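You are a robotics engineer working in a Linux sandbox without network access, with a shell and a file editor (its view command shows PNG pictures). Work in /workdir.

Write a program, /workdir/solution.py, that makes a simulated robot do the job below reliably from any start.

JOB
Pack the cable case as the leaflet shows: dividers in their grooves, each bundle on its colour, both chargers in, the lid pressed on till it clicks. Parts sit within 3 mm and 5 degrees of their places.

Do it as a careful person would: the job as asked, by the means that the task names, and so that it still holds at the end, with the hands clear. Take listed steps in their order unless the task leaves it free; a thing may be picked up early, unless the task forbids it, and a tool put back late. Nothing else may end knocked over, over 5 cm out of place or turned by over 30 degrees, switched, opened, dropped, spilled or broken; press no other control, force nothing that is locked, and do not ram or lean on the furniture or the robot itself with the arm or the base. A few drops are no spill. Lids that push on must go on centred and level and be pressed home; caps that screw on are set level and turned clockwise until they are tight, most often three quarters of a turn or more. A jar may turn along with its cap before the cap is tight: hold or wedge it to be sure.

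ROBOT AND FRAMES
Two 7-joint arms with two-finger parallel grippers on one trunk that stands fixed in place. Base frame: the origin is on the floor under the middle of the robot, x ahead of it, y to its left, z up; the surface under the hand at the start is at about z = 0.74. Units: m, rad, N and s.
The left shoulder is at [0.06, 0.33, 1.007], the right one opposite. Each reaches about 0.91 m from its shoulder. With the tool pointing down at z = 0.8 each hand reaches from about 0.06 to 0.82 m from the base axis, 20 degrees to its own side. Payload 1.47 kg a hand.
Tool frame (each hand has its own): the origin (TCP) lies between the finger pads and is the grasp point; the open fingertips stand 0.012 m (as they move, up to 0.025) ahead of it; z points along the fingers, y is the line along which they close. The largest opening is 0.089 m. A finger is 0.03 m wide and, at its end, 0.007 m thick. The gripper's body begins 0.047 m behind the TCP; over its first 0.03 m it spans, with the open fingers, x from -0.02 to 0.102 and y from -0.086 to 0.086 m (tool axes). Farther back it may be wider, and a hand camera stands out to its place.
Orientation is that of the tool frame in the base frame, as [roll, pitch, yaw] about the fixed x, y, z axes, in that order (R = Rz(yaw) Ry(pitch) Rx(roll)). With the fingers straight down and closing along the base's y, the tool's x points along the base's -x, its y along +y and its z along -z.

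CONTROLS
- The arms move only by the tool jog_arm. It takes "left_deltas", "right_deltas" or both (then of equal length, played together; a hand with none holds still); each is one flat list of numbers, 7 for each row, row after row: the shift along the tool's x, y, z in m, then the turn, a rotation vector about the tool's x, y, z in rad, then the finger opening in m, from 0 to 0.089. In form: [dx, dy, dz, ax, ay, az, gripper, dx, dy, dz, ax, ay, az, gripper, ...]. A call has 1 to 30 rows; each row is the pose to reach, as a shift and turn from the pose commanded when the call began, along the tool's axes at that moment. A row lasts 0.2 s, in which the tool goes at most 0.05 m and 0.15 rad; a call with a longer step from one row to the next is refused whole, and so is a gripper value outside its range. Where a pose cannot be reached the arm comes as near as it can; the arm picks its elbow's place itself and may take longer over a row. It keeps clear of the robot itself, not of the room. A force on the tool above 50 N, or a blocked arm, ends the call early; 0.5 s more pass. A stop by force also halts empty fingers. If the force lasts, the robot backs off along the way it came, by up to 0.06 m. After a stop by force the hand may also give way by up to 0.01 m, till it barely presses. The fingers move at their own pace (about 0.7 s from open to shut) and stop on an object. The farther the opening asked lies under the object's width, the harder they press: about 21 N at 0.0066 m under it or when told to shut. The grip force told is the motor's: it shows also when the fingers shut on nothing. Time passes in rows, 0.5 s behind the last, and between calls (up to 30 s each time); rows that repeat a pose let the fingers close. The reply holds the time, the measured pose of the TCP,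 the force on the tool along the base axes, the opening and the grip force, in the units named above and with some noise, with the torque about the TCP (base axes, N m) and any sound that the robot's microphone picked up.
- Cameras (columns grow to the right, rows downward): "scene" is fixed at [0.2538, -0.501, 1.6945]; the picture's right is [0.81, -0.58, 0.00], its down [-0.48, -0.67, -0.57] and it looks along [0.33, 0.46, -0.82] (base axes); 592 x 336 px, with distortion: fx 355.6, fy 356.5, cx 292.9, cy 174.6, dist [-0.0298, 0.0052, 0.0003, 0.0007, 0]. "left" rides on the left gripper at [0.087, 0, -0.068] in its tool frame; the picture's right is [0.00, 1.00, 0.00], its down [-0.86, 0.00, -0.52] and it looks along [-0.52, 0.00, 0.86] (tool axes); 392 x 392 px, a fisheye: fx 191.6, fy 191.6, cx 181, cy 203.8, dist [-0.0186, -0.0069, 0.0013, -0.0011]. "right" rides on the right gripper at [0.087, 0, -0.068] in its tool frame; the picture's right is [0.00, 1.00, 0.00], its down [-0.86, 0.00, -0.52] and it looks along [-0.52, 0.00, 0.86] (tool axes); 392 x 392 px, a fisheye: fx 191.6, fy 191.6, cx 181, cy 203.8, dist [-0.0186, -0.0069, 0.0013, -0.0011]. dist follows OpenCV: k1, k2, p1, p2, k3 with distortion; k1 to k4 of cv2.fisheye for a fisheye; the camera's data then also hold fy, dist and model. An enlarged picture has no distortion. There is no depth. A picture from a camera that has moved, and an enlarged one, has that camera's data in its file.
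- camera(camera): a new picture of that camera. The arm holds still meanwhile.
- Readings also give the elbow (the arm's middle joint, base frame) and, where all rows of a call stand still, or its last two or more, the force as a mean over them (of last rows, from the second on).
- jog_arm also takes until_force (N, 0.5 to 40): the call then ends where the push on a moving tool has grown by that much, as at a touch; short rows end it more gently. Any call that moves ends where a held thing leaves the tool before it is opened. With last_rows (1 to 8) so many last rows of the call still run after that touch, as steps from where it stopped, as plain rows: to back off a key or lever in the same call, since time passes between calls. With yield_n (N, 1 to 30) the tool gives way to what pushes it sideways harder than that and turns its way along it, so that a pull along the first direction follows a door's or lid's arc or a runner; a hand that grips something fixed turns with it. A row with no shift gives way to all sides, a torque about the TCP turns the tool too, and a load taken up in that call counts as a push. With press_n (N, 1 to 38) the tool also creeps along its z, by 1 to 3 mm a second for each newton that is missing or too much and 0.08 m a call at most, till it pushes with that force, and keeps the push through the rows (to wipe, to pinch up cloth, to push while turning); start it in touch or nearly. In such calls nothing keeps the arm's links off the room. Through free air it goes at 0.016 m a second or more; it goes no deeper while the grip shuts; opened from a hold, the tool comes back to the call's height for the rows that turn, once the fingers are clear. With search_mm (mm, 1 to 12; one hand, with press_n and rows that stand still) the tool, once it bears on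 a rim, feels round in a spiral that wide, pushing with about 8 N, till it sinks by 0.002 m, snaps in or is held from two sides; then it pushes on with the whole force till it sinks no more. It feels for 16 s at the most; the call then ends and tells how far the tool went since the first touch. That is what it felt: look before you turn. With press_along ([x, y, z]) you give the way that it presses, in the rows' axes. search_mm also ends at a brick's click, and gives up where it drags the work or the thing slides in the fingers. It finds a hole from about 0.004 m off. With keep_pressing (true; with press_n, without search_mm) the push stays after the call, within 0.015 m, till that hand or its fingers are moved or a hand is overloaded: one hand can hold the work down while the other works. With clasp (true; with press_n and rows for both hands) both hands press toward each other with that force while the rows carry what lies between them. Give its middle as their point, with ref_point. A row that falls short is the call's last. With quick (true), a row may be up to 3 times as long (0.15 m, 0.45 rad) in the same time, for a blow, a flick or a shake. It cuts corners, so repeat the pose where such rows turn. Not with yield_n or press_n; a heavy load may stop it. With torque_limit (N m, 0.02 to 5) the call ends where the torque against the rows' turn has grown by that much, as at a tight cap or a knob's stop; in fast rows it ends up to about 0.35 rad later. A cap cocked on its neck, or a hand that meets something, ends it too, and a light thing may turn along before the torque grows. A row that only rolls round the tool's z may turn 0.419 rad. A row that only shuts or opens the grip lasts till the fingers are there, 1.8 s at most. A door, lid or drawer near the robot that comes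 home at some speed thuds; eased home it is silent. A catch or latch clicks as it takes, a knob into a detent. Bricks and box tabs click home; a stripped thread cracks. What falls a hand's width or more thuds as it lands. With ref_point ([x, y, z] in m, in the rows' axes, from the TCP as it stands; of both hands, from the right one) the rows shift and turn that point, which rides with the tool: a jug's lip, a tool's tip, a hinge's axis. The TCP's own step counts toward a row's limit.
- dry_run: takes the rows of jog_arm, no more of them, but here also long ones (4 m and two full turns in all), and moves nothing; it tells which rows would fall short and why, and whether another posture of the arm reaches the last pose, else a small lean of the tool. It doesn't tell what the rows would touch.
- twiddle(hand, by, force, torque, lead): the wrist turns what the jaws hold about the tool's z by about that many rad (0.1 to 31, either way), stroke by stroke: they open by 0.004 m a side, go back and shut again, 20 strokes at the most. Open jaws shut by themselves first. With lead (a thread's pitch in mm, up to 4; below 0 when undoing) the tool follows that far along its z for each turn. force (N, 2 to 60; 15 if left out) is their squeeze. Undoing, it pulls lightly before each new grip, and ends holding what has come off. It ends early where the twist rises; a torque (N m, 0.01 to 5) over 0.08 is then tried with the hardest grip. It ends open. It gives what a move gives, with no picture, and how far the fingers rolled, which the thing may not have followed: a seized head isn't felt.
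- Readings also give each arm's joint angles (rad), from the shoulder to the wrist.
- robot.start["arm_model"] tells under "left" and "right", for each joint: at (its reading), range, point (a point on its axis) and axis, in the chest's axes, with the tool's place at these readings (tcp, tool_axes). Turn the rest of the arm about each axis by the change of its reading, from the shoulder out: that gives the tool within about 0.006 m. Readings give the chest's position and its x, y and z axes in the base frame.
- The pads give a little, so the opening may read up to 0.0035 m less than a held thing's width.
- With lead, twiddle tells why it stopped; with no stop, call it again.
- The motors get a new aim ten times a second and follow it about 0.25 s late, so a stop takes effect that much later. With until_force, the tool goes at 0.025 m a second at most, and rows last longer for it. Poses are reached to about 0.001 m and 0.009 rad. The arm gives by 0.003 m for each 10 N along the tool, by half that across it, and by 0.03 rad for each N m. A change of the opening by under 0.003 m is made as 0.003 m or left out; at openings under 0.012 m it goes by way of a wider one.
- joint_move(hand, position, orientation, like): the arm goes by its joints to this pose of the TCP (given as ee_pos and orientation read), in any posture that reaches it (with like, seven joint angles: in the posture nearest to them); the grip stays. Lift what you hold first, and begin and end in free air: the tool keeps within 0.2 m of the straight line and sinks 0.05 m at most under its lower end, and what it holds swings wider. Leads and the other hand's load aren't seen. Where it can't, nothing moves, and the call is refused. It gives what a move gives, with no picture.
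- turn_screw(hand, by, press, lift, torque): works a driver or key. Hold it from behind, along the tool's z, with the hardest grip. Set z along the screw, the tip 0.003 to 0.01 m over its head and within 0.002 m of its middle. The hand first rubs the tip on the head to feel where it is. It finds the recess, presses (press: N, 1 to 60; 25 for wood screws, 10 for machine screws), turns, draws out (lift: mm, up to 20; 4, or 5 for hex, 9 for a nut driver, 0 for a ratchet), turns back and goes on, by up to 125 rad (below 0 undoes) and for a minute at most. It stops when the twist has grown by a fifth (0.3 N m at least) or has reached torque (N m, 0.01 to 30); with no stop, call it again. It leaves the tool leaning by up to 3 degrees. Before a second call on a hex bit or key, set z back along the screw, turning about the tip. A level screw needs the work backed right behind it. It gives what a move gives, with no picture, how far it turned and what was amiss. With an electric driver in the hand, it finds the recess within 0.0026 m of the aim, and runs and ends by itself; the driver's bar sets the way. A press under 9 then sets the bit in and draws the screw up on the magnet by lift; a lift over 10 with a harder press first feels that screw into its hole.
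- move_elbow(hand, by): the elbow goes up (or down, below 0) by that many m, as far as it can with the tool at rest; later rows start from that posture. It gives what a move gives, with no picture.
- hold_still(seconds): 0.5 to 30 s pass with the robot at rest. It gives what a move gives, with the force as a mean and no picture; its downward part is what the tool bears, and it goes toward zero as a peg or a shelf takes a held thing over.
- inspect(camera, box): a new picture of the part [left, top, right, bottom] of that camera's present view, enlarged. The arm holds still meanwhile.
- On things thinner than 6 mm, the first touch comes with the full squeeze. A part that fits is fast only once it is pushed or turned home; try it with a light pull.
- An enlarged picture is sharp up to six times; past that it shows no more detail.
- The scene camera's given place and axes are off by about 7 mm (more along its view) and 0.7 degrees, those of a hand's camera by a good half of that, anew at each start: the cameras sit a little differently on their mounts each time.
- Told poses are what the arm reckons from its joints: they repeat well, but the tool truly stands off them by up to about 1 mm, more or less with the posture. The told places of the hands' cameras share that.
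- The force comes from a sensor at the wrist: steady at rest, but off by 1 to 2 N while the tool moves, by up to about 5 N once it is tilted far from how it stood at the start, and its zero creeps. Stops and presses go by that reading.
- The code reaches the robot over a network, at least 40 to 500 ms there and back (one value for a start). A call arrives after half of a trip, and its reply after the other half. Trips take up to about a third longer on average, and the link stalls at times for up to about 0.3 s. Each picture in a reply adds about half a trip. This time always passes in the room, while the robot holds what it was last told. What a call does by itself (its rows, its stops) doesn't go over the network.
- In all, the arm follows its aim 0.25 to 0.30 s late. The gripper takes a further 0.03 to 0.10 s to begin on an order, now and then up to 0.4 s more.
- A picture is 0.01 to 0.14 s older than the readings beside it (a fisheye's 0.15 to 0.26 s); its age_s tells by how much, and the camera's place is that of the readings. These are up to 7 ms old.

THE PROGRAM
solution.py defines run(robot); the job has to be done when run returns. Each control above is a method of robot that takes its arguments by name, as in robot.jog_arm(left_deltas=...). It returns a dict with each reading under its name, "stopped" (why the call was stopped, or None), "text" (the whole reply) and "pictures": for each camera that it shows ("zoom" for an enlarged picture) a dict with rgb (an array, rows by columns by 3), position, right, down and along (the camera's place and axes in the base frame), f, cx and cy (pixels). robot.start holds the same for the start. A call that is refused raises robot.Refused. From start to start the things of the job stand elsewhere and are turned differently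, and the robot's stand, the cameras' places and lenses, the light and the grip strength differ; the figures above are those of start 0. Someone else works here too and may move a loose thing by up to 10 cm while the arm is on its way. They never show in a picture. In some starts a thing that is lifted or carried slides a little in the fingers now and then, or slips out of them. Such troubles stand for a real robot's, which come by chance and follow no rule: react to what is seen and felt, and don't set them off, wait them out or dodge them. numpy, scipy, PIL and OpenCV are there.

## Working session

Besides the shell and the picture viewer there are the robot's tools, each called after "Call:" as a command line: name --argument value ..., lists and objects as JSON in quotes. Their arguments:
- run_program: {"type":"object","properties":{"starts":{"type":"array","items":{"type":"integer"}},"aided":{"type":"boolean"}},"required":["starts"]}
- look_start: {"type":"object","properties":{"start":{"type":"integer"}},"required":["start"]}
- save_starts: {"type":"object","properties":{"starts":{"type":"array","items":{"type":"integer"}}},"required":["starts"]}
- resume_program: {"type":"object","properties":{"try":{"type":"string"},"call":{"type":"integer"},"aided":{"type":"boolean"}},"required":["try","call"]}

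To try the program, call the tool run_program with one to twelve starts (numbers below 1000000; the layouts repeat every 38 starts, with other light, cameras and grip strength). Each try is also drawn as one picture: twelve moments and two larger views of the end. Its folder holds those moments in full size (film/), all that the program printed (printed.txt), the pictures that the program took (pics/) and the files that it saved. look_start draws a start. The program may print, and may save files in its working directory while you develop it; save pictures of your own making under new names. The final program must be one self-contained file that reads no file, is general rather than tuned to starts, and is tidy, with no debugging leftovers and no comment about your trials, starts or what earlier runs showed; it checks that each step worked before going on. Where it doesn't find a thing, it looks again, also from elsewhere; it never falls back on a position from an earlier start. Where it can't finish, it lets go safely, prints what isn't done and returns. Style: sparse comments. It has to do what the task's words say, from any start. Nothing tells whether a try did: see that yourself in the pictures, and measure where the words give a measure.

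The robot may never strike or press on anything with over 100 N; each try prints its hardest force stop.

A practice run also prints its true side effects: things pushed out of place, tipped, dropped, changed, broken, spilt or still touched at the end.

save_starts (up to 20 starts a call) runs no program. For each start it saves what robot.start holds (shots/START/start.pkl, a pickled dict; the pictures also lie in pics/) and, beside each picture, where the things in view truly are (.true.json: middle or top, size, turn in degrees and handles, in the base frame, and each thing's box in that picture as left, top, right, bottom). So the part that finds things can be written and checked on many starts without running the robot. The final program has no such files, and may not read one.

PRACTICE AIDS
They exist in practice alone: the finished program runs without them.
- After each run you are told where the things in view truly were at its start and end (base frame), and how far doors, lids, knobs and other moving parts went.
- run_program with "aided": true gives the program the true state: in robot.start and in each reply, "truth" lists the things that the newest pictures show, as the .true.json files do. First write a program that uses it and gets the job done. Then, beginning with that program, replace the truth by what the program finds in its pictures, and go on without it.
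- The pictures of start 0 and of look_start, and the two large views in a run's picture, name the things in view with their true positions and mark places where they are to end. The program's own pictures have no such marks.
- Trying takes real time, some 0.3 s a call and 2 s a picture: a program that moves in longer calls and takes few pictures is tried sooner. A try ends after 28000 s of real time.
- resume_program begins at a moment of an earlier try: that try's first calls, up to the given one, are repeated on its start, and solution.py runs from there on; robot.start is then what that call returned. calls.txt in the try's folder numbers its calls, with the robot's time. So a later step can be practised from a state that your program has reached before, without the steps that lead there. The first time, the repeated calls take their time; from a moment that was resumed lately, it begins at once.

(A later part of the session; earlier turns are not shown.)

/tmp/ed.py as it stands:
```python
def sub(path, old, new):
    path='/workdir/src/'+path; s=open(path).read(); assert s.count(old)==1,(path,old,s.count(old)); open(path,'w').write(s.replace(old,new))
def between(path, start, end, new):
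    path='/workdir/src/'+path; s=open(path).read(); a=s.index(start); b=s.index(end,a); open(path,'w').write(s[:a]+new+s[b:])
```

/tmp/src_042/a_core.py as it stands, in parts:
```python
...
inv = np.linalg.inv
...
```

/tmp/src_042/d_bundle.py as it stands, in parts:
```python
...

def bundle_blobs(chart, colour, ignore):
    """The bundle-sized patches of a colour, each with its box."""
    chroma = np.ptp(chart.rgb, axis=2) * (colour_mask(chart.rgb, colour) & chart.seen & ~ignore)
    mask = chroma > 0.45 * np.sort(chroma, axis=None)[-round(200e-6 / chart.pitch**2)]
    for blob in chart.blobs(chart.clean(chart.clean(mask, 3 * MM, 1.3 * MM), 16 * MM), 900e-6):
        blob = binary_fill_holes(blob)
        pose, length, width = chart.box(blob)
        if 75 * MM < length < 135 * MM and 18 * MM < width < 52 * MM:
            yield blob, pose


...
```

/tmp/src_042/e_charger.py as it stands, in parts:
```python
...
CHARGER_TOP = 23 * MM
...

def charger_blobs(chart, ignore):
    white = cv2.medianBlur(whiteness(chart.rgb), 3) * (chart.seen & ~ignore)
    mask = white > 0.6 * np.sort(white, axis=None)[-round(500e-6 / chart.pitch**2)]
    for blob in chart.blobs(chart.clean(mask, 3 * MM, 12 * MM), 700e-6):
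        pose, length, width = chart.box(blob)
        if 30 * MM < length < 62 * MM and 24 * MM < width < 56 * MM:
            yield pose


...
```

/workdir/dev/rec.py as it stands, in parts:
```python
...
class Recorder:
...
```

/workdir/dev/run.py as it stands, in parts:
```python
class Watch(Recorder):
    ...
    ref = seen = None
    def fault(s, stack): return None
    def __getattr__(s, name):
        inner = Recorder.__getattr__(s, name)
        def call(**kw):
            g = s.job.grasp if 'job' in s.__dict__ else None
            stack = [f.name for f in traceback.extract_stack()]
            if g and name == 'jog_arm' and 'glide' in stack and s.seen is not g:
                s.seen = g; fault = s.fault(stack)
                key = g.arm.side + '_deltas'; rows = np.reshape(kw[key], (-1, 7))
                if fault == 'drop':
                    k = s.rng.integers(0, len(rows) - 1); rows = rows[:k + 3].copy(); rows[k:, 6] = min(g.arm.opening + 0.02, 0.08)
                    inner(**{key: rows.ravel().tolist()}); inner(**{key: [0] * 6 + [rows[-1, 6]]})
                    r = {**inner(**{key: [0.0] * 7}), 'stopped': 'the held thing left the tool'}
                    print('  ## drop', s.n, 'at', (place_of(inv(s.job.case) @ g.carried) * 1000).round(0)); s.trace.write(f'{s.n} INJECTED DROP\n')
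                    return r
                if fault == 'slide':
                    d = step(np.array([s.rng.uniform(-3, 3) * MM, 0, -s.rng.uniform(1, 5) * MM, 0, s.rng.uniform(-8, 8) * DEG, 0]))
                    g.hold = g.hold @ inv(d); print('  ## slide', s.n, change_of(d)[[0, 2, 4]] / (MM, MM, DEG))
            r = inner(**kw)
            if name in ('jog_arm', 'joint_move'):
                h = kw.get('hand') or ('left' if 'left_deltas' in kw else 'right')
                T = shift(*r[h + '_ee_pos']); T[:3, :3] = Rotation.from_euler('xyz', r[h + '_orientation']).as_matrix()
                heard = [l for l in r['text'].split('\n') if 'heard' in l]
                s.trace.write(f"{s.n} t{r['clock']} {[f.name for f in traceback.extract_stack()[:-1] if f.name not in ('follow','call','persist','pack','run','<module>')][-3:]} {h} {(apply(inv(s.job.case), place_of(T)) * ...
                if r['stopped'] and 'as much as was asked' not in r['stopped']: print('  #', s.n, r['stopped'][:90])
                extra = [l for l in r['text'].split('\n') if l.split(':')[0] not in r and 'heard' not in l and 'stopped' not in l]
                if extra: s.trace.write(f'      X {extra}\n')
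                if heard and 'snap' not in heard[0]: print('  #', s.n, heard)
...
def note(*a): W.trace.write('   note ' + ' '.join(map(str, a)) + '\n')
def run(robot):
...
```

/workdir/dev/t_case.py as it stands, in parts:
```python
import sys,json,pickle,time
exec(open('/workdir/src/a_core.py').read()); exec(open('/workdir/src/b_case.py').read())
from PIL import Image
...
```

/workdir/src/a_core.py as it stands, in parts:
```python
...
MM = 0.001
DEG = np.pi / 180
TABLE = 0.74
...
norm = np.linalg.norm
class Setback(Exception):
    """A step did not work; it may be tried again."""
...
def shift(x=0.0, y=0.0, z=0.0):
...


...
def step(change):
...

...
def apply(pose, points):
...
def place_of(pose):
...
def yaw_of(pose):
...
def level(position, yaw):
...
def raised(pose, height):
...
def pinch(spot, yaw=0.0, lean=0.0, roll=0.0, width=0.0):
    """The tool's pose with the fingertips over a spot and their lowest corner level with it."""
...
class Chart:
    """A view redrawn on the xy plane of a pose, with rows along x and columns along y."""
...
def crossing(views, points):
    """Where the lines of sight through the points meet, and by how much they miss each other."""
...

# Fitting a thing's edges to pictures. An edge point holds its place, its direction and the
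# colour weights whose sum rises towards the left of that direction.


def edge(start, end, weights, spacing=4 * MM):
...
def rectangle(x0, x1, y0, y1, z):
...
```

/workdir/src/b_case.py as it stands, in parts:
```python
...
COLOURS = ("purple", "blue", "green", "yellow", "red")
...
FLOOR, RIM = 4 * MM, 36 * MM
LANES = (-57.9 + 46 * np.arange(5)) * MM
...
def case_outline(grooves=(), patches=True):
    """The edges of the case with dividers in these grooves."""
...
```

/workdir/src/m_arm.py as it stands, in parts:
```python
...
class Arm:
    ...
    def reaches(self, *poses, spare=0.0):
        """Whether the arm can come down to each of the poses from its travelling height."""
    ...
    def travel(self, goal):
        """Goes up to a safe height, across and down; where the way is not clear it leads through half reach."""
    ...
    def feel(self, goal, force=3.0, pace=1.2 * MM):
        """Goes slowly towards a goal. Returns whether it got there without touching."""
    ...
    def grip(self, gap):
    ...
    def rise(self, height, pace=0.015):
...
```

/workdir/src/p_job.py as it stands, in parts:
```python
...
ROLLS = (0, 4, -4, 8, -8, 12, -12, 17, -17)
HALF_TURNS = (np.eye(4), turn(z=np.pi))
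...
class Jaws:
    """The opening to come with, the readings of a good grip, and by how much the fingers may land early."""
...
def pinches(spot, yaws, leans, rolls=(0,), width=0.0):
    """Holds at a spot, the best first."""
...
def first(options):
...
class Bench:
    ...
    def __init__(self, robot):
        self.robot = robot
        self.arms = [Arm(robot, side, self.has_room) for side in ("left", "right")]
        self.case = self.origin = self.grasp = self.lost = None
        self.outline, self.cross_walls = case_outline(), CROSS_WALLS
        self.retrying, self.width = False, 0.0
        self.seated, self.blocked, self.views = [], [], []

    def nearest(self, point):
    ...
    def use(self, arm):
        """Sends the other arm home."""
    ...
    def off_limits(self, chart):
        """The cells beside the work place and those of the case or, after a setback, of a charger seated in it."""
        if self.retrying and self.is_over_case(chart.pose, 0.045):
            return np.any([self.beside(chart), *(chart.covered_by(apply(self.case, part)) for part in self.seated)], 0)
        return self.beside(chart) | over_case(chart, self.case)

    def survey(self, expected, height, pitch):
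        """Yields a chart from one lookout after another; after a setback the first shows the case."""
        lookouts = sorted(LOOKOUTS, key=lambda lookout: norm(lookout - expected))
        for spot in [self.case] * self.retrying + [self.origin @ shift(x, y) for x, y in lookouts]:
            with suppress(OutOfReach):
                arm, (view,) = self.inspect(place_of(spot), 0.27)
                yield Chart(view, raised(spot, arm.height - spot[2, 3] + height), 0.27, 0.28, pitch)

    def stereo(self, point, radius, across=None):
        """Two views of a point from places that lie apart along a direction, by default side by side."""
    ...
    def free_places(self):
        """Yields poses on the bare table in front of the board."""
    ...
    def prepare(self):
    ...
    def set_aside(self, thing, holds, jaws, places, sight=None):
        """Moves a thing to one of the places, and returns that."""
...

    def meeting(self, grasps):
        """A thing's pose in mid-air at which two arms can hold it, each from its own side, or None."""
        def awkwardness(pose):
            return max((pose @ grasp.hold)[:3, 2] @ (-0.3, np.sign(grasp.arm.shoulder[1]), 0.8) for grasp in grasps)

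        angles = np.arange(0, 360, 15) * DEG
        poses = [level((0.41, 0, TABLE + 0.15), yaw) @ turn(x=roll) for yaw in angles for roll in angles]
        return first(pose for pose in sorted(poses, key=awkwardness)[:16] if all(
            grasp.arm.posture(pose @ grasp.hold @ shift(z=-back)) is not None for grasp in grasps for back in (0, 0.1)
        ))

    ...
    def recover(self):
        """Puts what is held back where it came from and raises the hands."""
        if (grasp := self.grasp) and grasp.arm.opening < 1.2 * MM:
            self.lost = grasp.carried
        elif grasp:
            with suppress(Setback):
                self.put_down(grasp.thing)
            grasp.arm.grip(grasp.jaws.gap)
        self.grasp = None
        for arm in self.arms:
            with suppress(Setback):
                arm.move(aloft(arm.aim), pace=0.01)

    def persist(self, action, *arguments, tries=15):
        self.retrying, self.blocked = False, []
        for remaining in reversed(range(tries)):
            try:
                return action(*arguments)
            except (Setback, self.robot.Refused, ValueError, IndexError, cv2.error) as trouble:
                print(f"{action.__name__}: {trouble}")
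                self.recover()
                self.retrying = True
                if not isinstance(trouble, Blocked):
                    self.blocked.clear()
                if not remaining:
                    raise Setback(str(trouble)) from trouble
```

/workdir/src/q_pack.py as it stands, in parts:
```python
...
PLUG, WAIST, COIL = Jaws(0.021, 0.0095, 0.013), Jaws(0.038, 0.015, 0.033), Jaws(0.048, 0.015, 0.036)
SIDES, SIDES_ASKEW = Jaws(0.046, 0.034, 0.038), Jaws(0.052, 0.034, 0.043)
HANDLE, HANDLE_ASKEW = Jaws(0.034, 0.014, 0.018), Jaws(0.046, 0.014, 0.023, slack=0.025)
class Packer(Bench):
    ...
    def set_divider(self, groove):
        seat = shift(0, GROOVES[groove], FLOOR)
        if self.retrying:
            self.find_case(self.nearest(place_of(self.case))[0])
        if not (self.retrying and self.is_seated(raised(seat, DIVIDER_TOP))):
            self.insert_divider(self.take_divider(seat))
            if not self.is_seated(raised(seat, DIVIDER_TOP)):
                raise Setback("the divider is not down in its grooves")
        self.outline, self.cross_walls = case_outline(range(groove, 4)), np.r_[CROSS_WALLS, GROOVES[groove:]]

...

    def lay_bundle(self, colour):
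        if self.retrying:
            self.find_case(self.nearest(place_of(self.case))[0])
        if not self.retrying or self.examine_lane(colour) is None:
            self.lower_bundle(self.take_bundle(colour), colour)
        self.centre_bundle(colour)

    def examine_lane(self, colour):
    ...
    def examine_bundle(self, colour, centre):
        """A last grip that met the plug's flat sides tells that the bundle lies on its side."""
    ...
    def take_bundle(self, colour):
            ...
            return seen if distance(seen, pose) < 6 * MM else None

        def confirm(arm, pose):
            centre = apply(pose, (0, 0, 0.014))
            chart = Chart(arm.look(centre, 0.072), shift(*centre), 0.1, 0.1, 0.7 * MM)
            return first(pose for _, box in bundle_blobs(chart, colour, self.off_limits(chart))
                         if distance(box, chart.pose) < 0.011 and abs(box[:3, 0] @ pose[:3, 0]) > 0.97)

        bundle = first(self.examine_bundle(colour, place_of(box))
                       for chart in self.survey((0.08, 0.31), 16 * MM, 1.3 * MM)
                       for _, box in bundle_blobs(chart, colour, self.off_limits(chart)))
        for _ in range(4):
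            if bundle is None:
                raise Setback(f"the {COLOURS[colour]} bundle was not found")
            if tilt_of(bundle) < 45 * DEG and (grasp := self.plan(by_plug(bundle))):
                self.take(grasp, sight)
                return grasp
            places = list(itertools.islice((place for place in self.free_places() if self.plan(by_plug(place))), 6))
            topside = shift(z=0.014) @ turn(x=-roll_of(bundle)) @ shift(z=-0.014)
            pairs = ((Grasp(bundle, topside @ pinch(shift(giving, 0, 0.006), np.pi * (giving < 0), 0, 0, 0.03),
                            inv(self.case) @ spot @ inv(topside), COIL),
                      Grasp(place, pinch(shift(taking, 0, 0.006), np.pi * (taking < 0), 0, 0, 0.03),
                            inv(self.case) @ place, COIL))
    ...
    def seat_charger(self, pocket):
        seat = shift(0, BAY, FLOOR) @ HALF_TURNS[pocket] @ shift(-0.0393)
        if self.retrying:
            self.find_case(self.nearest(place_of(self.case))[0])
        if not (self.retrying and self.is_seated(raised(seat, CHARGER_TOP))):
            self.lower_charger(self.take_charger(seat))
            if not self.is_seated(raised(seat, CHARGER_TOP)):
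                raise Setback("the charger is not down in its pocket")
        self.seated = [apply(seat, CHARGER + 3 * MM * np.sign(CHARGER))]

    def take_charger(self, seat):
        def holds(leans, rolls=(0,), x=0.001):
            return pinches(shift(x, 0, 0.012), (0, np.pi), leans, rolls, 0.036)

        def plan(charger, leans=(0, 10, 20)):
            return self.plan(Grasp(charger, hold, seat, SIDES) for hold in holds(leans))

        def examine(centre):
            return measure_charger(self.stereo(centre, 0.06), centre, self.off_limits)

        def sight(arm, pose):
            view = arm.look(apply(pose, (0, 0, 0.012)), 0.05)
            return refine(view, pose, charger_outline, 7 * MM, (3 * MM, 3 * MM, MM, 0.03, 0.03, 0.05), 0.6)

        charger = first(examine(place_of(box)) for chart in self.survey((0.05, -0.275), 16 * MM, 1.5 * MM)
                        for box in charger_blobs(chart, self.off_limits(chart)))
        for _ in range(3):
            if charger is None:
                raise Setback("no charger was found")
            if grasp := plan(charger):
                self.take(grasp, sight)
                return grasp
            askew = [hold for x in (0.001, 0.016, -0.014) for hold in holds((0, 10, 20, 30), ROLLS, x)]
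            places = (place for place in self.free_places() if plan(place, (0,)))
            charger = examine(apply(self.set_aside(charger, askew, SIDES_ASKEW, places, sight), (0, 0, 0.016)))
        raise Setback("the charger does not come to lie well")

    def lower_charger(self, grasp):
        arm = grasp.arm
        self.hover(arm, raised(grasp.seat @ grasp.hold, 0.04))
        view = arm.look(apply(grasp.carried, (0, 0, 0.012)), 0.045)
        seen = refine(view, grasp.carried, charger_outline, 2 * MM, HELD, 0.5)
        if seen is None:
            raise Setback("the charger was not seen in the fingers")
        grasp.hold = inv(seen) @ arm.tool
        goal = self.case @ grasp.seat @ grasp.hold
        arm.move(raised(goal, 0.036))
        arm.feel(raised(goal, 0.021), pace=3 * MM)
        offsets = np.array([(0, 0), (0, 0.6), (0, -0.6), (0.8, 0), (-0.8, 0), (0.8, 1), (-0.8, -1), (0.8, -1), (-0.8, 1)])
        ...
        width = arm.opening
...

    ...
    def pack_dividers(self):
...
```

View /tmp/a.png

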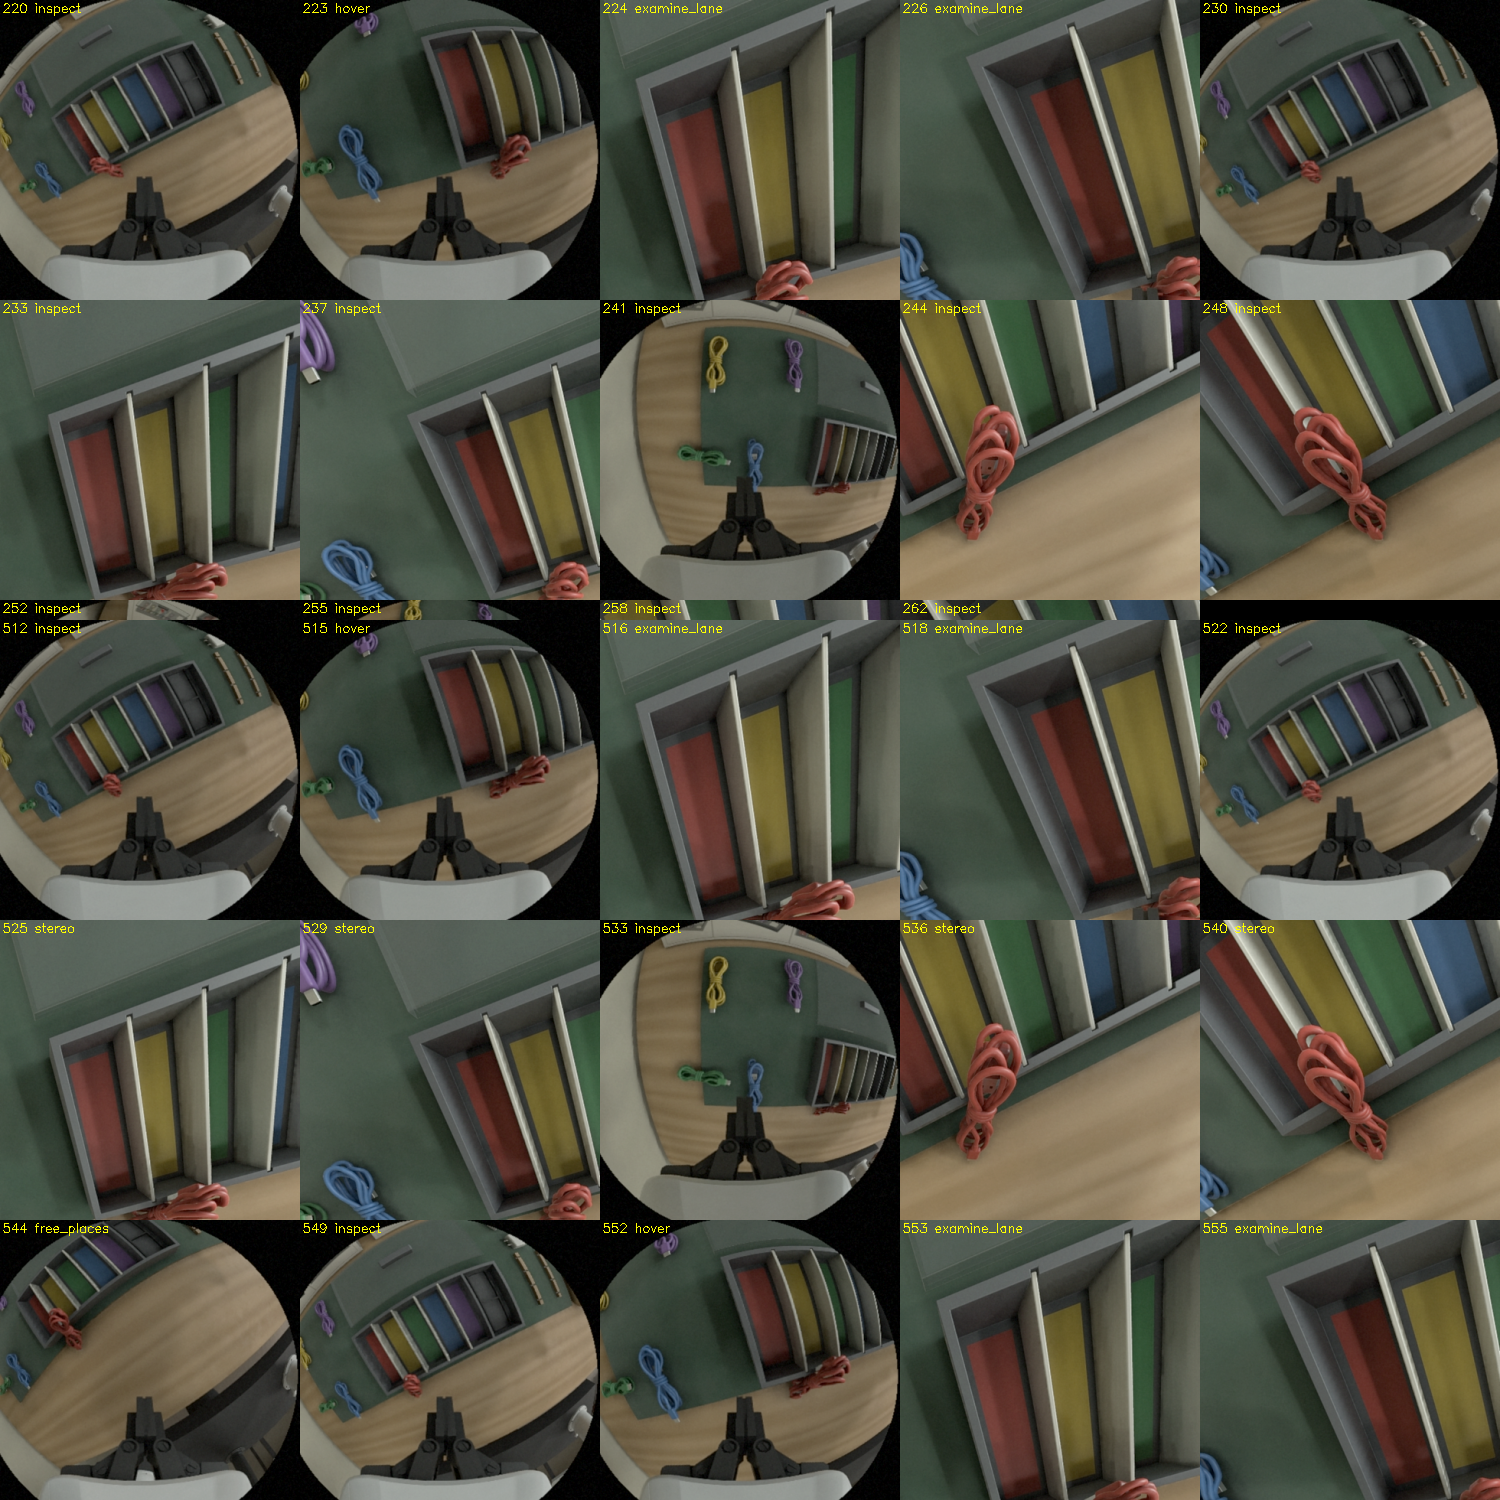

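```bash
cd /workdir; cat > /tmp/e1.py <<'E'
exec(open('/tmp/ed.py').read())
sub('a_core.py','''

# Fitting a thing's edges''','''

def measure_lump(views, centre, find_boxes):
    """The rough pose of the middle of a thing near a point, from the boxes round it in two views, or None."""
    boxes = [min(find_boxes(Chart(view, shift(*centre), 0.1, 0.1, MM)), default=None,
                 key=lambda box: norm(place_of(box) - centre)) for view in views]
    if any(box is None for box in boxes):
        return None
    middle, miss = crossing(views, [place_of(box) for box in boxes])
    yaw = np.angle(sum(np.exp(2j * yaw_of(box)) for box in boxes)) / 2
    return level(middle, yaw) if miss < 8 * MM and 0 < middle[2] - TABLE < 0.08 else None


# Fitting a thing's edges''')
sub('d_bundle.py','''def bundle_blobs(chart, colour, ignore):''','''def bundle_blobs(chart, colour, ignore, shortest=75 * MM):''')
sub('d_bundle.py','16 * MM), 900e-6):','16 * MM), 0.012 * shortest):')
sub('d_bundle.py','if 75 * MM < length < 135 * MM','if shortest < length < 135 * MM')
sub('e_charger.py','def charger_blobs(chart, ignore):','def charger_blobs(chart, ignore, leeway=0.0):')
sub('e_charger.py','if 30 * MM < length < 62 * MM and 24 * MM < width < 56 * MM:','if 30 * MM < length < 62 * MM + 2 * leeway and 24 * MM - leeway < width < 56 * MM + leeway:')
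s=open('/workdir/src/p_job.py').read()
s=s.replace('self.retrying, self.width = False, 0.0','self.setbacks, self.width = 0, 0.0').replace('self.seated','self.known')
s=s.replace('[self.case] * self.retrying','[self.case] * (self.setbacks > 0)').replace('self.retrying and','self.setbacks and')
s=s.replace('"""The cells beside the work place and those of the case or, after a setback, of a charger seated in it."""','"""The cells beside the work place and those of the case or, after a setback, of known parts of it."""')
s=s[:s.index('    def persist(')]+'''    def persist(self, action, *arguments, tries=15):
        self.blocked = []
        for self.setbacks in range(tries):
            try:
                return action(*arguments)
            except (Setback, self.robot.Refused, ValueError, IndexError, cv2.error) as trouble:
                print(f"{action.__name__}: {trouble}")
                self.recover()
                if not isinstance(trouble, Blocked):
                    self.blocked.clear()
        raise Setback(f"given up after {tries} tries")
'''
open('/workdir/src/p_job.py','w').write(s)
s=open('/workdir/src/q_pack.py').read()
s=s.replace('self.retrying','self.setbacks').replace('self.seated','self.known')
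open('/workdir/src/q_pack.py','w').write(s)
sub('p_job.py','''    def meeting(self, grasps):''','''    def fish(self, expected, find_boxes, jaws, spots):
        """Takes a thing that lies askew by one of the spots along it and lays it on the bare table.

        Returns the pose of its middle there, with y across the grip.
        """
        lump = first(measure_lump(self.stereo(place_of(box), 0.09), place_of(box), find_boxes)
                     for chart in self.survey(expected, 0.025, 1.3 * MM) for box in find_boxes(chart))
        if lump is None:
            raise Setback("it was not found")
        holds = [hold for x in spots for hold in pinches(shift(x, 0, -0.008), (0, np.pi), (0, 10, 20), ROLLS[:5], 0.03)]
        return self.set_aside(lump, holds, jaws, (raised(place, 0.012) for place in self.free_places()))

    def meeting(self, grasps):''')
sub('q_pack.py','''    def lay_bundle(self, colour):
''','''    def lay_bundle(self, colour):
        self.known = [rectangle(-0.06, 0.06, LANES[colour] - 0.018, LANES[colour] + 0.018, FLOOR)]
''')
sub('q_pack.py','''        bundle = first(self.examine_bundle(colour, place_of(box))
                       for chart in self.survey((0.08, 0.31), 16 * MM, 1.3 * MM)
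                       for _, box in bundle_blobs(chart, colour, self.off_limits(chart)))
        for _ in range(4):
            if bundle is None:
                raise Setback(f"the {COLOURS[colour]} bundle was not found")
''','''        def boxes(chart, shortest=35 * MM):
            return (box for _, box in bundle_blobs(chart, colour, self.off_limits(chart), shortest))

        charts = self.survey((0.08, 0.31), 16 * MM, 1.3 * MM) if self.setbacks % 3 < 2 else ()
        bundle = first(self.examine_bundle(colour, place_of(box)) for chart in charts for box in boxes(chart, 75 * MM))
        if bundle is None:
            bundle = self.examine_bundle(colour, place_of(self.fish((0.08, 0.31), boxes, COIL_ASKEW, (0, 0.025, -0.025))))
        for _ in range(4):
            if bundle is None:
                raise Setback(f"the {COLOURS[colour]} bundle was not made out")
''')
sub('q_pack.py','''SIDES, SIDES_ASKEW =''','''COIL_ASKEW, BODY_ASKEW = Jaws(0.052, 0.006, 0.04, slack=0.02), Jaws(0.06, 0.018, 0.056, slack=0.018)
SIDES, SIDES_ASKEW =''')
sub('q_pack.py','''        charger = first(examine(place_of(box)) for chart in self.survey((0.05, -0.275), 16 * MM, 1.5 * MM)
                        for box in charger_blobs(chart, self.off_limits(chart)))
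        for _ in range(3):
            if charger is None:
                raise Setback("no charger was found")
''','''        def boxes(chart, leeway=8 * MM):
            return charger_blobs(chart, self.off_limits(chart), leeway)

        charts = self.survey((0.05, -0.275), 16 * MM, 1.5 * MM) if self.setbacks % 3 < 2 else ()
        charger = first(examine(place_of(box)) for chart in charts for box in boxes(chart, 0))
        if charger is None:
            place = self.fish((0.05, -0.275), boxes, BODY_ASKEW, (0, 0.012, -0.012))
            if self.width < CHARGER_TOP + 4 * MM:
                place = self.topple(place)
            charger = examine(place_of(place))
        for _ in range(3):
            if charger is None:
                raise Setback("the charger was not made out")
''')
sub('q_pack.py','''    def lower_charger(self, grasp):''','''    def topple(self, place):
        """Pushes over a charger that stands on edge. Returns where it falls."""
        for arm, way, lean in itertools.product(self.nearest(place_of(place)), HALF_TURNS, (0, 15 * DEG, 30 * DEG)):
            forward = np.sign(place[0, 1]) * -place[:3, 1]
            start, end = (shift(*forward * length) @ pinch(raised(place @ way, 0.014), 0, lean) for length in (-0.034, 0))
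            if arm.reaches(start, end):
                self.use(arm)
                arm.gap = 0.0
                arm.travel(raised(start, 0.03))
                if arm.feel(start, pace=2.5 * MM):
                    arm.feel(end, force=6, pace=2.5 * MM)
                arm.rise(0.04)
                return shift(*forward * 0.03) @ place
        raise Setback("the charger lies out of reach")

    def lower_charger(self, grasp):''')
E
python3 /tmp/e1.py; grep -n "retrying\|seated\b" src/*.py | head; sed -n '/def review/,/def close_lid/p' src/q_pack.py
```

```text
src/p_job.py:368:    def is_seated(self, top):
src/q_pack.py:21:        if not (self.setbacks and self.is_seated(raised(seat, DIVIDER_TOP))):
src/q_pack.py:23:            if not self.is_seated(raised(seat, DIVIDER_TOP)):
src/q_pack.py:247:        if not (self.setbacks and self.is_seated(raised(seat, CHARGER_TOP))):
src/q_pack.py:249:            if not self.is_seated(raised(seat, CHARGER_TOP)):
    def review(self):
        """Where something has fallen, it may have shifted the bundles."""
        self.known = []
        if self.lost is not None:
            for colour in range(5):
                self.persist(self.centre_bundle, colour)
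        self.lost = None

    def pack_dividers(self):
        for groove in reversed(range(4)):
            self.persist(self.set_divider, groove)
        self.outline, self.lost = case_outline(range(4), patches=False), None

    def pack_bundles(self):
        for colour in reversed(range(5)):
            self.persist(self.lay_bundle, colour)
        self.review()

    def pack_chargers(self):
        for pocket in range(2):
            self.persist(self.seat_charger, pocket)
        self.review()

    def close_lid(self):
```

```bash
cd /workdir; cat > /tmp/e1.py <<'E'
exec(open('/tmp/ed.py').read())
sub('q_pack.py','def lay_bundle(self, colour):','def lay_bundle(self, colour, laid=False):')
sub('q_pack.py','if not self.setbacks or self.examine_lane(colour) is None:','if not (laid or self.setbacks) or self.examine_lane(colour) is None:')
sub('q_pack.py','''        self.known = []
        if self.lost is not None:
            for colour in range(5):
                self.persist(self.centre_bundle, colour)
        self.lost = None
''','''        if self.fallen:
            for colour in range(5):
                self.persist(self.lay_bundle, colour, True)
        self.known, self.fallen = [], False
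''')
sub('q_pack.py','self.outline, self.lost = case_outline(range(4), patches=False), None','self.outline, self.fallen = case_outline(range(4), patches=False), False')
sub('p_job.py','self.case = self.origin = self.grasp = self.lost = None','self.case = self.origin = self.grasp = None')
sub('p_job.py','self.setbacks, self.width = 0, 0.0','self.setbacks, self.fallen, self.width = 0, False, 0.0')
sub('p_job.py','self.lost = grasp.carried','self.fallen = True')
s=open('/workdir/dev/run.py').read()
a=s.index("            if g and name == 'jog_arm' and 'glide'"); b=s.index("            r = inner(**kw)\n")
s=s[:a]+'''            if g and name == 'jog_arm' and ('glide' in stack or 'move' in stack) and g.arm.side + '_deltas' in kw:
                key = g.arm.side + '_deltas'; rows = np.reshape(kw[key], (-1, 7))
                k = s.rng.integers(0, max(len(rows) - 1, 1)); at = place_of(inv(s.job.case) @ g.arm.aim @ step(rows[k, :6]) @ inv(g.hold))
                if s.fault(stack, at) == 'drop':
                    rows = rows[:k + 3].copy(); rows[k:, 6] = min(g.arm.opening + 0.012, 0.08)
                    inner(**{key: rows.ravel().tolist()}); inner(**{key: [0] * 6 + [rows[-1, 6]]})
                    g.arm.note(inner(**{key: [0, 0, -0.03, 0, 0, 0, rows[-1, 6]] * 2}))
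                    r = {**inner(**{key: [0.0] * 7}), 'stopped': 'the held thing left the tool'}
                    t = min([t for t in inner_cam(camera='scene')['truth'] if s.kind in t['name']] or [dict(centre=(0, 0, 0), yaw=0, tilt=0)], key=lambda t: norm(t['centre'] - apply(s.job.case, at)))
                    print('  ## drop', s.n, s.kind, 'at', (at * 1000).round(0), '->', (apply(inv(s.job.case), t['centre']) * 1000).round(0), t['yaw'], t['tilt']); s.trace.write(f'{s.n} INJECTED DROP\\n')
                    return r
'''+s[b:]
s=s.replace("def fault(s, stack): return None","def fault(s, stack, at): return None")
s=s.replace("        inner = Recorder.__getattr__(s, name)\n","        inner = Recorder.__getattr__(s, name); inner_cam = Recorder.__getattr__(s, 'camera')\n")
open('/workdir/dev/run.py','w').write(s)
E
python3 /tmp/e1.py; cat > dev/x7.py <<'E'
def MAIN(job, R):
    budget = {}
    def fault(stack, at):
        near = abs(at[0]) < (0.15 if R.kind == 'lid' else 0.095) and abs(at[1]) < (0.3 if R.kind == 'lid' else 0.175)
        if budget['n'] > 0 and near and at[2] > 0.03 and not {'set_aside', 'turn_over', 'recover'} & set(stack) and R.rng.random() < (0.55 if 'glide' in stack else 0.2):
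            budget['n'] -= 1; return 'drop'
    def attempt(n, kind, action, *a):
        budget['n'], R.kind = n, kind
        try: return job.persist(action, *a, tries=6 + 2 * n)
        except Setback as e: print('FAILED', kind, a)
    job.prepare(); job.pack_dividers(); R.fault = fault
    for colour in reversed(range(5)): attempt(1, 'bundle', job.lay_bundle, colour)
    job.known = []
    for pocket in range(2): attempt(2, 'charger', job.seat_charger, pocket)
    if attempt(3, 'lid', job.fit_lid) is False: job.persist(job.press_lid, tries=2)
E
./build.sh dev/rec.py dev/run.py dev/x7.py
```

```text
2059 solution.py
```

Call:
run_program --starts '[46,47,48]' --aided true

```text
start 46: the program ran to its end; ended at 2400 s after 1615 calls; force stops 0; side effects: none; picture: runs/044_start46/film.png
truly, at the start (base frame, m): case divider middle [0.56, -0.24, 0.766], turned -90.0 degrees; case divider middle [0.596, -0.24, 0.766], turned -90.0 degrees; case divider middle [0.632, -0.24, 0.766], turned -90.0 degrees; case divider middle [0.668, -0.24, 0.766], turned -90.0 degrees; cable bundle middle [0.766, 0.321, 0.761], turned 3.0 degrees; cable bundle middle [0.729, 0.396, 0.761], turned -28.0 degrees; cable bundle middle [0.595, 0.429, 0.757], turned -149.0 degrees; cable bundle middle [0.59, 0.282, 0.761], turned -175.0 degrees; cable bundle middle [0.766, 0.252, 0.761], turned 0.0 degrees; travel charger middle [0.75, -0.296, 0.759], turned 175.0 degrees; travel charger middle [0.504, -0.179, 0.758], turned -121.0 degrees; case lid middle [0.768, 0.04, 0.762], turned -90.0 degrees; cable case middle [0.595, 0.04, 0.766], turned -90.0 degrees; green work board middle [0.678, 0.04, 0.75], turned -90.0 degrees; orange t-shirt middle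 [0.587, -0.485, 0.767], its own corners (two of the hem, then the upper outer ends) [[0.578, -0.524, 0.746], [0.596, -0.538, 0.745], [0.678, -0.492, 0.746], [0.508, -0.581, 0.745]], the middle of its top edge [0.538, -0.481, 0.745], 25% lying open; laundry basket middle [0.6, -0.492, 0.76], turned -90.0 degrees
truly, at the end (base frame, m): case divider middle [0.601, 0.147, 0.767], turned 179.0 degrees; case divider middle [0.6, 0.101, 0.767], turned 179.0 degrees; case divider middle [0.599, 0.055, 0.767], turned 179.0 degrees; case divider middle [0.599, 0.009, 0.767], turned 179.0 degrees; cable bundle middle [0.595, 0.162, 0.767], turned -3.0 degrees; cable bundle middle [0.599, 0.219, 0.761], turned 3.0 degrees; cable bundle middle [0.599, 0.079, 0.765], turned 0.0 degrees; cable bundle middle [0.599, 0.033, 0.765], turned -1.0 degrees; cable bundle middle [0.599, -0.013, 0.765], turned -2.0 degrees; travel charger middle [0.63, -0.073, 0.766], turned 90.0 degrees; travel charger middle [0.567, -0.072, 0.763], turned -91.0 degrees; case lid middle [0.599, 0.044, 0.791], turned -91.0 degrees; cable case middle [0.599, 0.044, 0.766], turned -91.0 degrees; green work board middle [0.678, 0.04, 0.75], turned -90.0 degrees; orange t-shirt middle [0.587, -0.485, 0.767], its own corners (two of the hem, then the upper outer ends) [[0.578, -0.524, 0.746], [0.596, -0.538, 0.745], [0.678, -0.492, 0.746], [0.508, -0.581, 0.745]], the middle of its top edge [0.538, -0.481, 0.745], 25% lying open; laundry basket middle [0.6, -0.492, 0.76], turned -90.0 degrees
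  ## drop 190 bundle at [  0. 126.  51.] -> [ -6. 118.  19.] -2.0 81
lay_bundle: the left arm the held thing left the tool
  # at 191
lay_bundle: it was not found
  # at 275
lay_bundle: it was not found
  # at 324
lay_bundle: it was not found
  # at 410
lay_bundle: it was not found
  # at 496
lay_bundle: it was not found
  # at 545
lay_bundle: it was not found
  # at 631
lay_bundle: it was not found
  # at 717
FAILED bundle (4,)
  ## drop 745 bundle at [  0. 172.  50.] -> [  0. 178.  13.] 3.0 0
lay_bundle: the left arm the held thing left the tool
  # at 746
lay_bundle: the fingers met something
  # at 776
lay_bundle: the fingers met something
  # at 808
lay_bundle: the fingers met something
  # at 841
lay_bundle: the fingers met something
  # at 874
lay_bundle: it lies out of reach
  # at 900
lay_bundle: the fingers met something
  # at 930
lay_bundle: the fingers met something
  # at 963
FAILED bundle (3,)
  ## drop 1086 bundle at [ 0. 23. 50.] -> [-7. 20. 40.] 3.0 97
lay_bundle: the left arm the held thing left the tool
  # at 1087
  ## drop 1298 bundle at [-0. 20. 50.] -> [ 5. 34. 39.] 11.0 5
lay_bundle: the left arm the held thing left the tool
  # at 1299
  ## drop 1418 charger at [  42. -122.   60.] -> [  32. -117.   18.] 91.0 12
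seat_charger: the right arm the held thing left the tool
  # at 1419
  ## drop 1471 lid at [ 3. -3. 47.] -> [-1. -0. 44.] -90.0 0
fit_lid: the left arm the held thing left the tool
  # at 1472
  ## drop 1516 lid at [-0.  0. 61.] -> [14.  5. 50.] -90.0 4
fit_lid: the left arm the held thing left the tool
  # at 1517
  ## drop 1562 lid at [ 0.  0. 61.] -> [ 8.  4. 50.] -91.0 4
fit_lid: the left arm the held thing left the tool
  # at 1563
probes 1111111111
11: bun(-6,-8,2,-2,t81)!! cha(2,0,3,1,t11)!!

start 47: the program ran to its end; ended at 2248 s after 1730 calls; force stops 0; side effects: none; picture: runs/044_start47/film.png
truly, at the start (base frame, m): case divider middle [0.51, -0.29, 0.766], turned -90.0 degrees; case divider middle [0.546, -0.29, 0.766], turned -90.0 degrees; case divider middle [0.582, -0.29, 0.766], turned -90.0 degrees; case divider middle [0.618, -0.29, 0.766], turned -90.0 degrees; cable bundle middle [0.716, 0.271, 0.761], turned 3.0 degrees; cable bundle middle [0.705, 0.34, 0.761], turned -2.0 degrees; cable bundle middle [0.521, 0.351, 0.761], turned 132.0 degrees; cable bundle middle [0.513, 0.252, 0.761], turned -2.0 degrees; cable bundle middle [0.645, 0.19, 0.761], turned -6.0 degrees; travel charger middle [0.685, -0.206, 0.759], turned -77.0 degrees; travel charger middle [0.691, -0.283, 0.759], turned -132.0 degrees; case lid middle [0.718, -0.01, 0.762], turned -90.0 degrees; cable case middle [0.544, -0.01, 0.766], turned -90.0 degrees; green work board middle [0.628, -0.01, 0.75], turned -90.0 degrees; orange t-shirt middle [0.537, -0.535, 0.767], its own corners (two of the hem, then the upper outer ends) [[0.528, -0.574, 0.746], [0.546, -0.588, 0.745], [0.628, -0.542, 0.746], [0.458, -0.631, 0.745]], the middle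 of its top edge [0.488, -0.531, 0.745], 25% lying open
truly, at the end (base frame, m): case divider middle [0.425, 0.171, 0.769], turned -88.0 degrees; case divider middle [0.471, 0.172, 0.774], turned -88.0 degrees; case divider middle [0.516, 0.173, 0.78], turned -88.0 degrees; case divider middle [0.562, 0.174, 0.786], turned -88.0 degrees; cable bundle middle [0.404, 0.17, 0.763], turned 99.0 degrees; cable bundle middle [0.338, 0.168, 0.753], turned 84.0 degrees; cable bundle middle [0.522, 0.351, 0.761], turned 133.0 degrees; cable bundle middle [0.514, 0.257, 0.761], turned -6.0 degrees; travel charger middle [0.686, -0.206, 0.759], turned -77.0 degrees; travel charger middle [0.691, -0.283, 0.759], turned -132.0 degrees; case lid middle [0.719, -0.01, 0.762], turned -90.0 degrees; cable case middle [0.528, 0.174, 0.78], turned 1.0 degrees; green work board middle [0.628, -0.01, 0.75], turned -90.0 degrees; cable case leaflet middle [0.91, 0.292, 0.873], turned -91.0 degrees; orange t-shirt middle [0.537, -0.535, 0.767], its own corners (two of the hem, then the upper outer ends) [[0.528, -0.574, 0.746], [0.546, -0.588, 0.745], [0.628, -0.542, 0.746], [0.458, -0.631, 0.745]], the middle of its top edge [0.488, -0.531, 0.745], 25% lying open; laundry basket middle [0.55, -0.542, 0.76], turned -90.0 degrees
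e case was not found
  # at 1070
lay_bundle: the case was not found
  # at 1081
lay_bundle: the case was not found
  # at 1092
lay_bundle: the case was not found
  # at 1103
FAILED bundle (1,)
lay_bundle: the fingers met something
  # at 1185
lay_bundle: the case was not found
  # at 1198
lay_bundle: the case was not found
  # at 1209
lay_bundle: the case was not found
  # at 1220
lay_bundle: the case was not found
  # at 1231
lay_bundle: the case was not found
  # at 1242
lay_bundle: the case was not found
  # at 1253
lay_bundle: the case was not found
  # at 1264
FAILED bundle (0,)
seat_charger: the case was not found
  # at 1294
seat_charger: the case was not found
  # at 1311
seat_charger: the case was not found
  # at 1322
seat_charger: the case was not found
  # at 1333
seat_charger: the case was not found
  # at 1344
seat_charger: the case was not found
  # at 1355
seat_charger: the case was not found
  # at 1366
seat_charger: the case was not found
  # at 1377
seat_charger: the case was not found
  # at 1388
seat_charger: the case was not found
  # at 1399
FAILED charger (0,)
seat_charger: it lies out of reach
  # at 1415
seat_charger: the case was not found
  # at 1426
seat_charger: the case was not found
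  # at 1437
seat_charger: the case was not found
  # at 1448
seat_charger: the case was not found
  # at 1459
seat_charger: the case was not found
  # at 1470
seat_charger: the case was not found
  # at 1481
seat_charger: the case was not found
  # at 1492
seat_charger: the case was not found
  # at 1503
seat_charger: the case was not found
  # at 1514
FAILED charger (1,)
fit_lid: it is no longer where it was
  # at 1524
fit_lid: it is no longer where it was
  # at 1545
  # 1569 stopped in row 2 (left hand): the held thing left the tool; the commanded pose is now the 
fit_lid: the left arm stopped in row 2 (left hand): the held thing left the tool; the commanded pose is now the measured one
  # at 1570
fit_lid: it is no longer where it was
  # at 1591
fit_lid: it lies out of reach
  # at 1607
fit_lid: it is no longer where it was
  # at 1625
fit_lid: it lies out of reach
  # at 1641
fit_lid: it is no longer where it was
  # at 1659
fit_lid: it lies out of reach
  # at 1675
fit_lid: it is no longer where it was
  # at 1693
fit_lid: it lies out of reach
  # at 1709
fit_lid: it is no longer where it was
  # at 1727
FAILED lid ()
probes 11111
5: div(1,-68,2,1,t8)!! div(1,-22,7,1,t8)!! div(1,-23,13,1,t8)!! div(1,-23,19,1,t8)!! bun(2,-66,-2,188,t20)!!

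start 48: the program ran to its end; ended at 1867 s after 1190 calls; force stops 0; side effects: none; picture: runs/044_start48/film.png
truly, at the start (base frame, m): case divider middle [0.56, -0.24, 0.766], turned -90.0 degrees; case divider middle [0.596, -0.24, 0.766], turned -90.0 degrees; case divider middle [0.632, -0.24, 0.766], turned -90.0 degrees; case divider middle [0.668, -0.24, 0.766], turned -90.0 degrees; cable bundle middle [0.766, 0.321, 0.761], turned 3.0 degrees; cable bundle middle [0.755, 0.39, 0.761], turned -2.0 degrees; cable bundle middle [0.558, 0.409, 0.758], turned -58.0 degrees; cable bundle middle [0.61, 0.254, 0.761], turned 153.0 degrees; cable bundle middle [0.766, 0.252, 0.761], turned 0.0 degrees; travel charger middle [0.71, -0.191, 0.759], turned 7.0 degrees; travel charger middle [0.81, -0.218, 0.759], turned -175.0 degrees; case lid middle [0.768, 0.04, 0.762], turned -90.0 degrees; cable case middle [0.595, 0.04, 0.766], turned -90.0 degrees; green work board middle [0.678, 0.04, 0.75], turned -90.0 degrees
truly, at the end (base frame, m): case divider middle [0.605, 0.146, 0.767], turned 180.0 degrees; case divider middle [0.604, 0.1, 0.767], turned 180.0 degrees; case divider middle [0.604, 0.008, 0.767], turned 180.0 degrees; case divider middle [0.604, 0.054, 0.767], turned 180.0 degrees; cable bundle middle [0.603, 0.165, 0.765], turned 1.0 degrees; cable bundle middle [0.605, 0.123, 0.765], turned -7.0 degrees; cable bundle middle [0.603, 0.078, 0.765], turned 2.0 degrees; cable bundle middle [0.604, 0.029, 0.765], turned 1.0 degrees; cable bundle middle [0.603, -0.017, 0.765], turned -1.0 degrees; travel charger middle [0.633, -0.071, 0.768], turned 87.0 degrees; travel charger middle [0.581, -0.074, 0.763],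 turned -92.0 degrees; case lid middle [0.604, 0.043, 0.791], turned -90.0 degrees; cable case middle [0.604, 0.043, 0.766], turned -90.0 degrees; green work board middle [0.678, 0.04, 0.75], turned -90.0 degrees; orange t-shirt middle [0.587, -0.485, 0.767], its own corners (two of the hem, then the upper outer ends) [[0.578, -0.524, 0.746], [0.596, -0.538, 0.745], [0.678, -0.492, 0.746], [0.508, -0.581, 0.745]], the middle of its top edge [0.538, -0.481, 0.745], 25% lying open; laundry basket middle [0.6, -0.492, 0.76], turned -90.0 degrees
  ## drop 296 bundle at [ 0. 45. 50.] -> [-10.  77.  41.] 12.0 64
lay_bundle: the left arm the held thing left the tool
  # at 297
lay_bundle: the grip read 0.0000 m
  # at 325
  ## drop 501 bundle at [53. 90. 50.] -> [ 78. 106.  40.] 9.0 25
lay_bundle: the left arm the held thing left the tool
  # at 502
  ## drop 631 charger at [ -39. -116.   52.] -> [ -26. -117.   20.] -94.0 14
seat_charger: the left arm the held thing left the tool
  # at 632
seat_charger: it is no longer where it was
  # at 659
seat_charger: the grip read 0.0000 m
  # at 697
seat_charger: it did not go in
  # at 756
  ## drop 806 charger at [  39. -116.   44.] -> [  30. -118.   19.] 88.0 13
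seat_charger: the right arm the held thing left the tool
  # at 807
seat_charger: the grip read 0.0000 m
  # at 845
seat_charger: the fingers met something
  # at 878
seat_charger: the fingers met something
  # at 918
seat_charger: the grip read 0.0000 m
  # at 956
seat_charger: it lies out of reach
  # at 987
seat_charger: the fingers met something
  # at 1018
seat_charger: the grip read 0.0000 m
  # at 1056
seat_charger: the fingers met something
  # at 1096
FAILED charger (1,)
  ## drop 1136 lid at [11.  7. 61.] -> [22. 14. 50.] -90.0 4
fit_lid: the left arm the held thing left the tool
  # at 1137
probes 11111111111
12: bun(-1,-4,0,1,t0)!! bun(1,0,0,-7,t0)!! bun(-1,-2,0,-1,t0) cha(-2,2,5,-3,t15)!! cha(8,-1,0,-2,t0)!!
```

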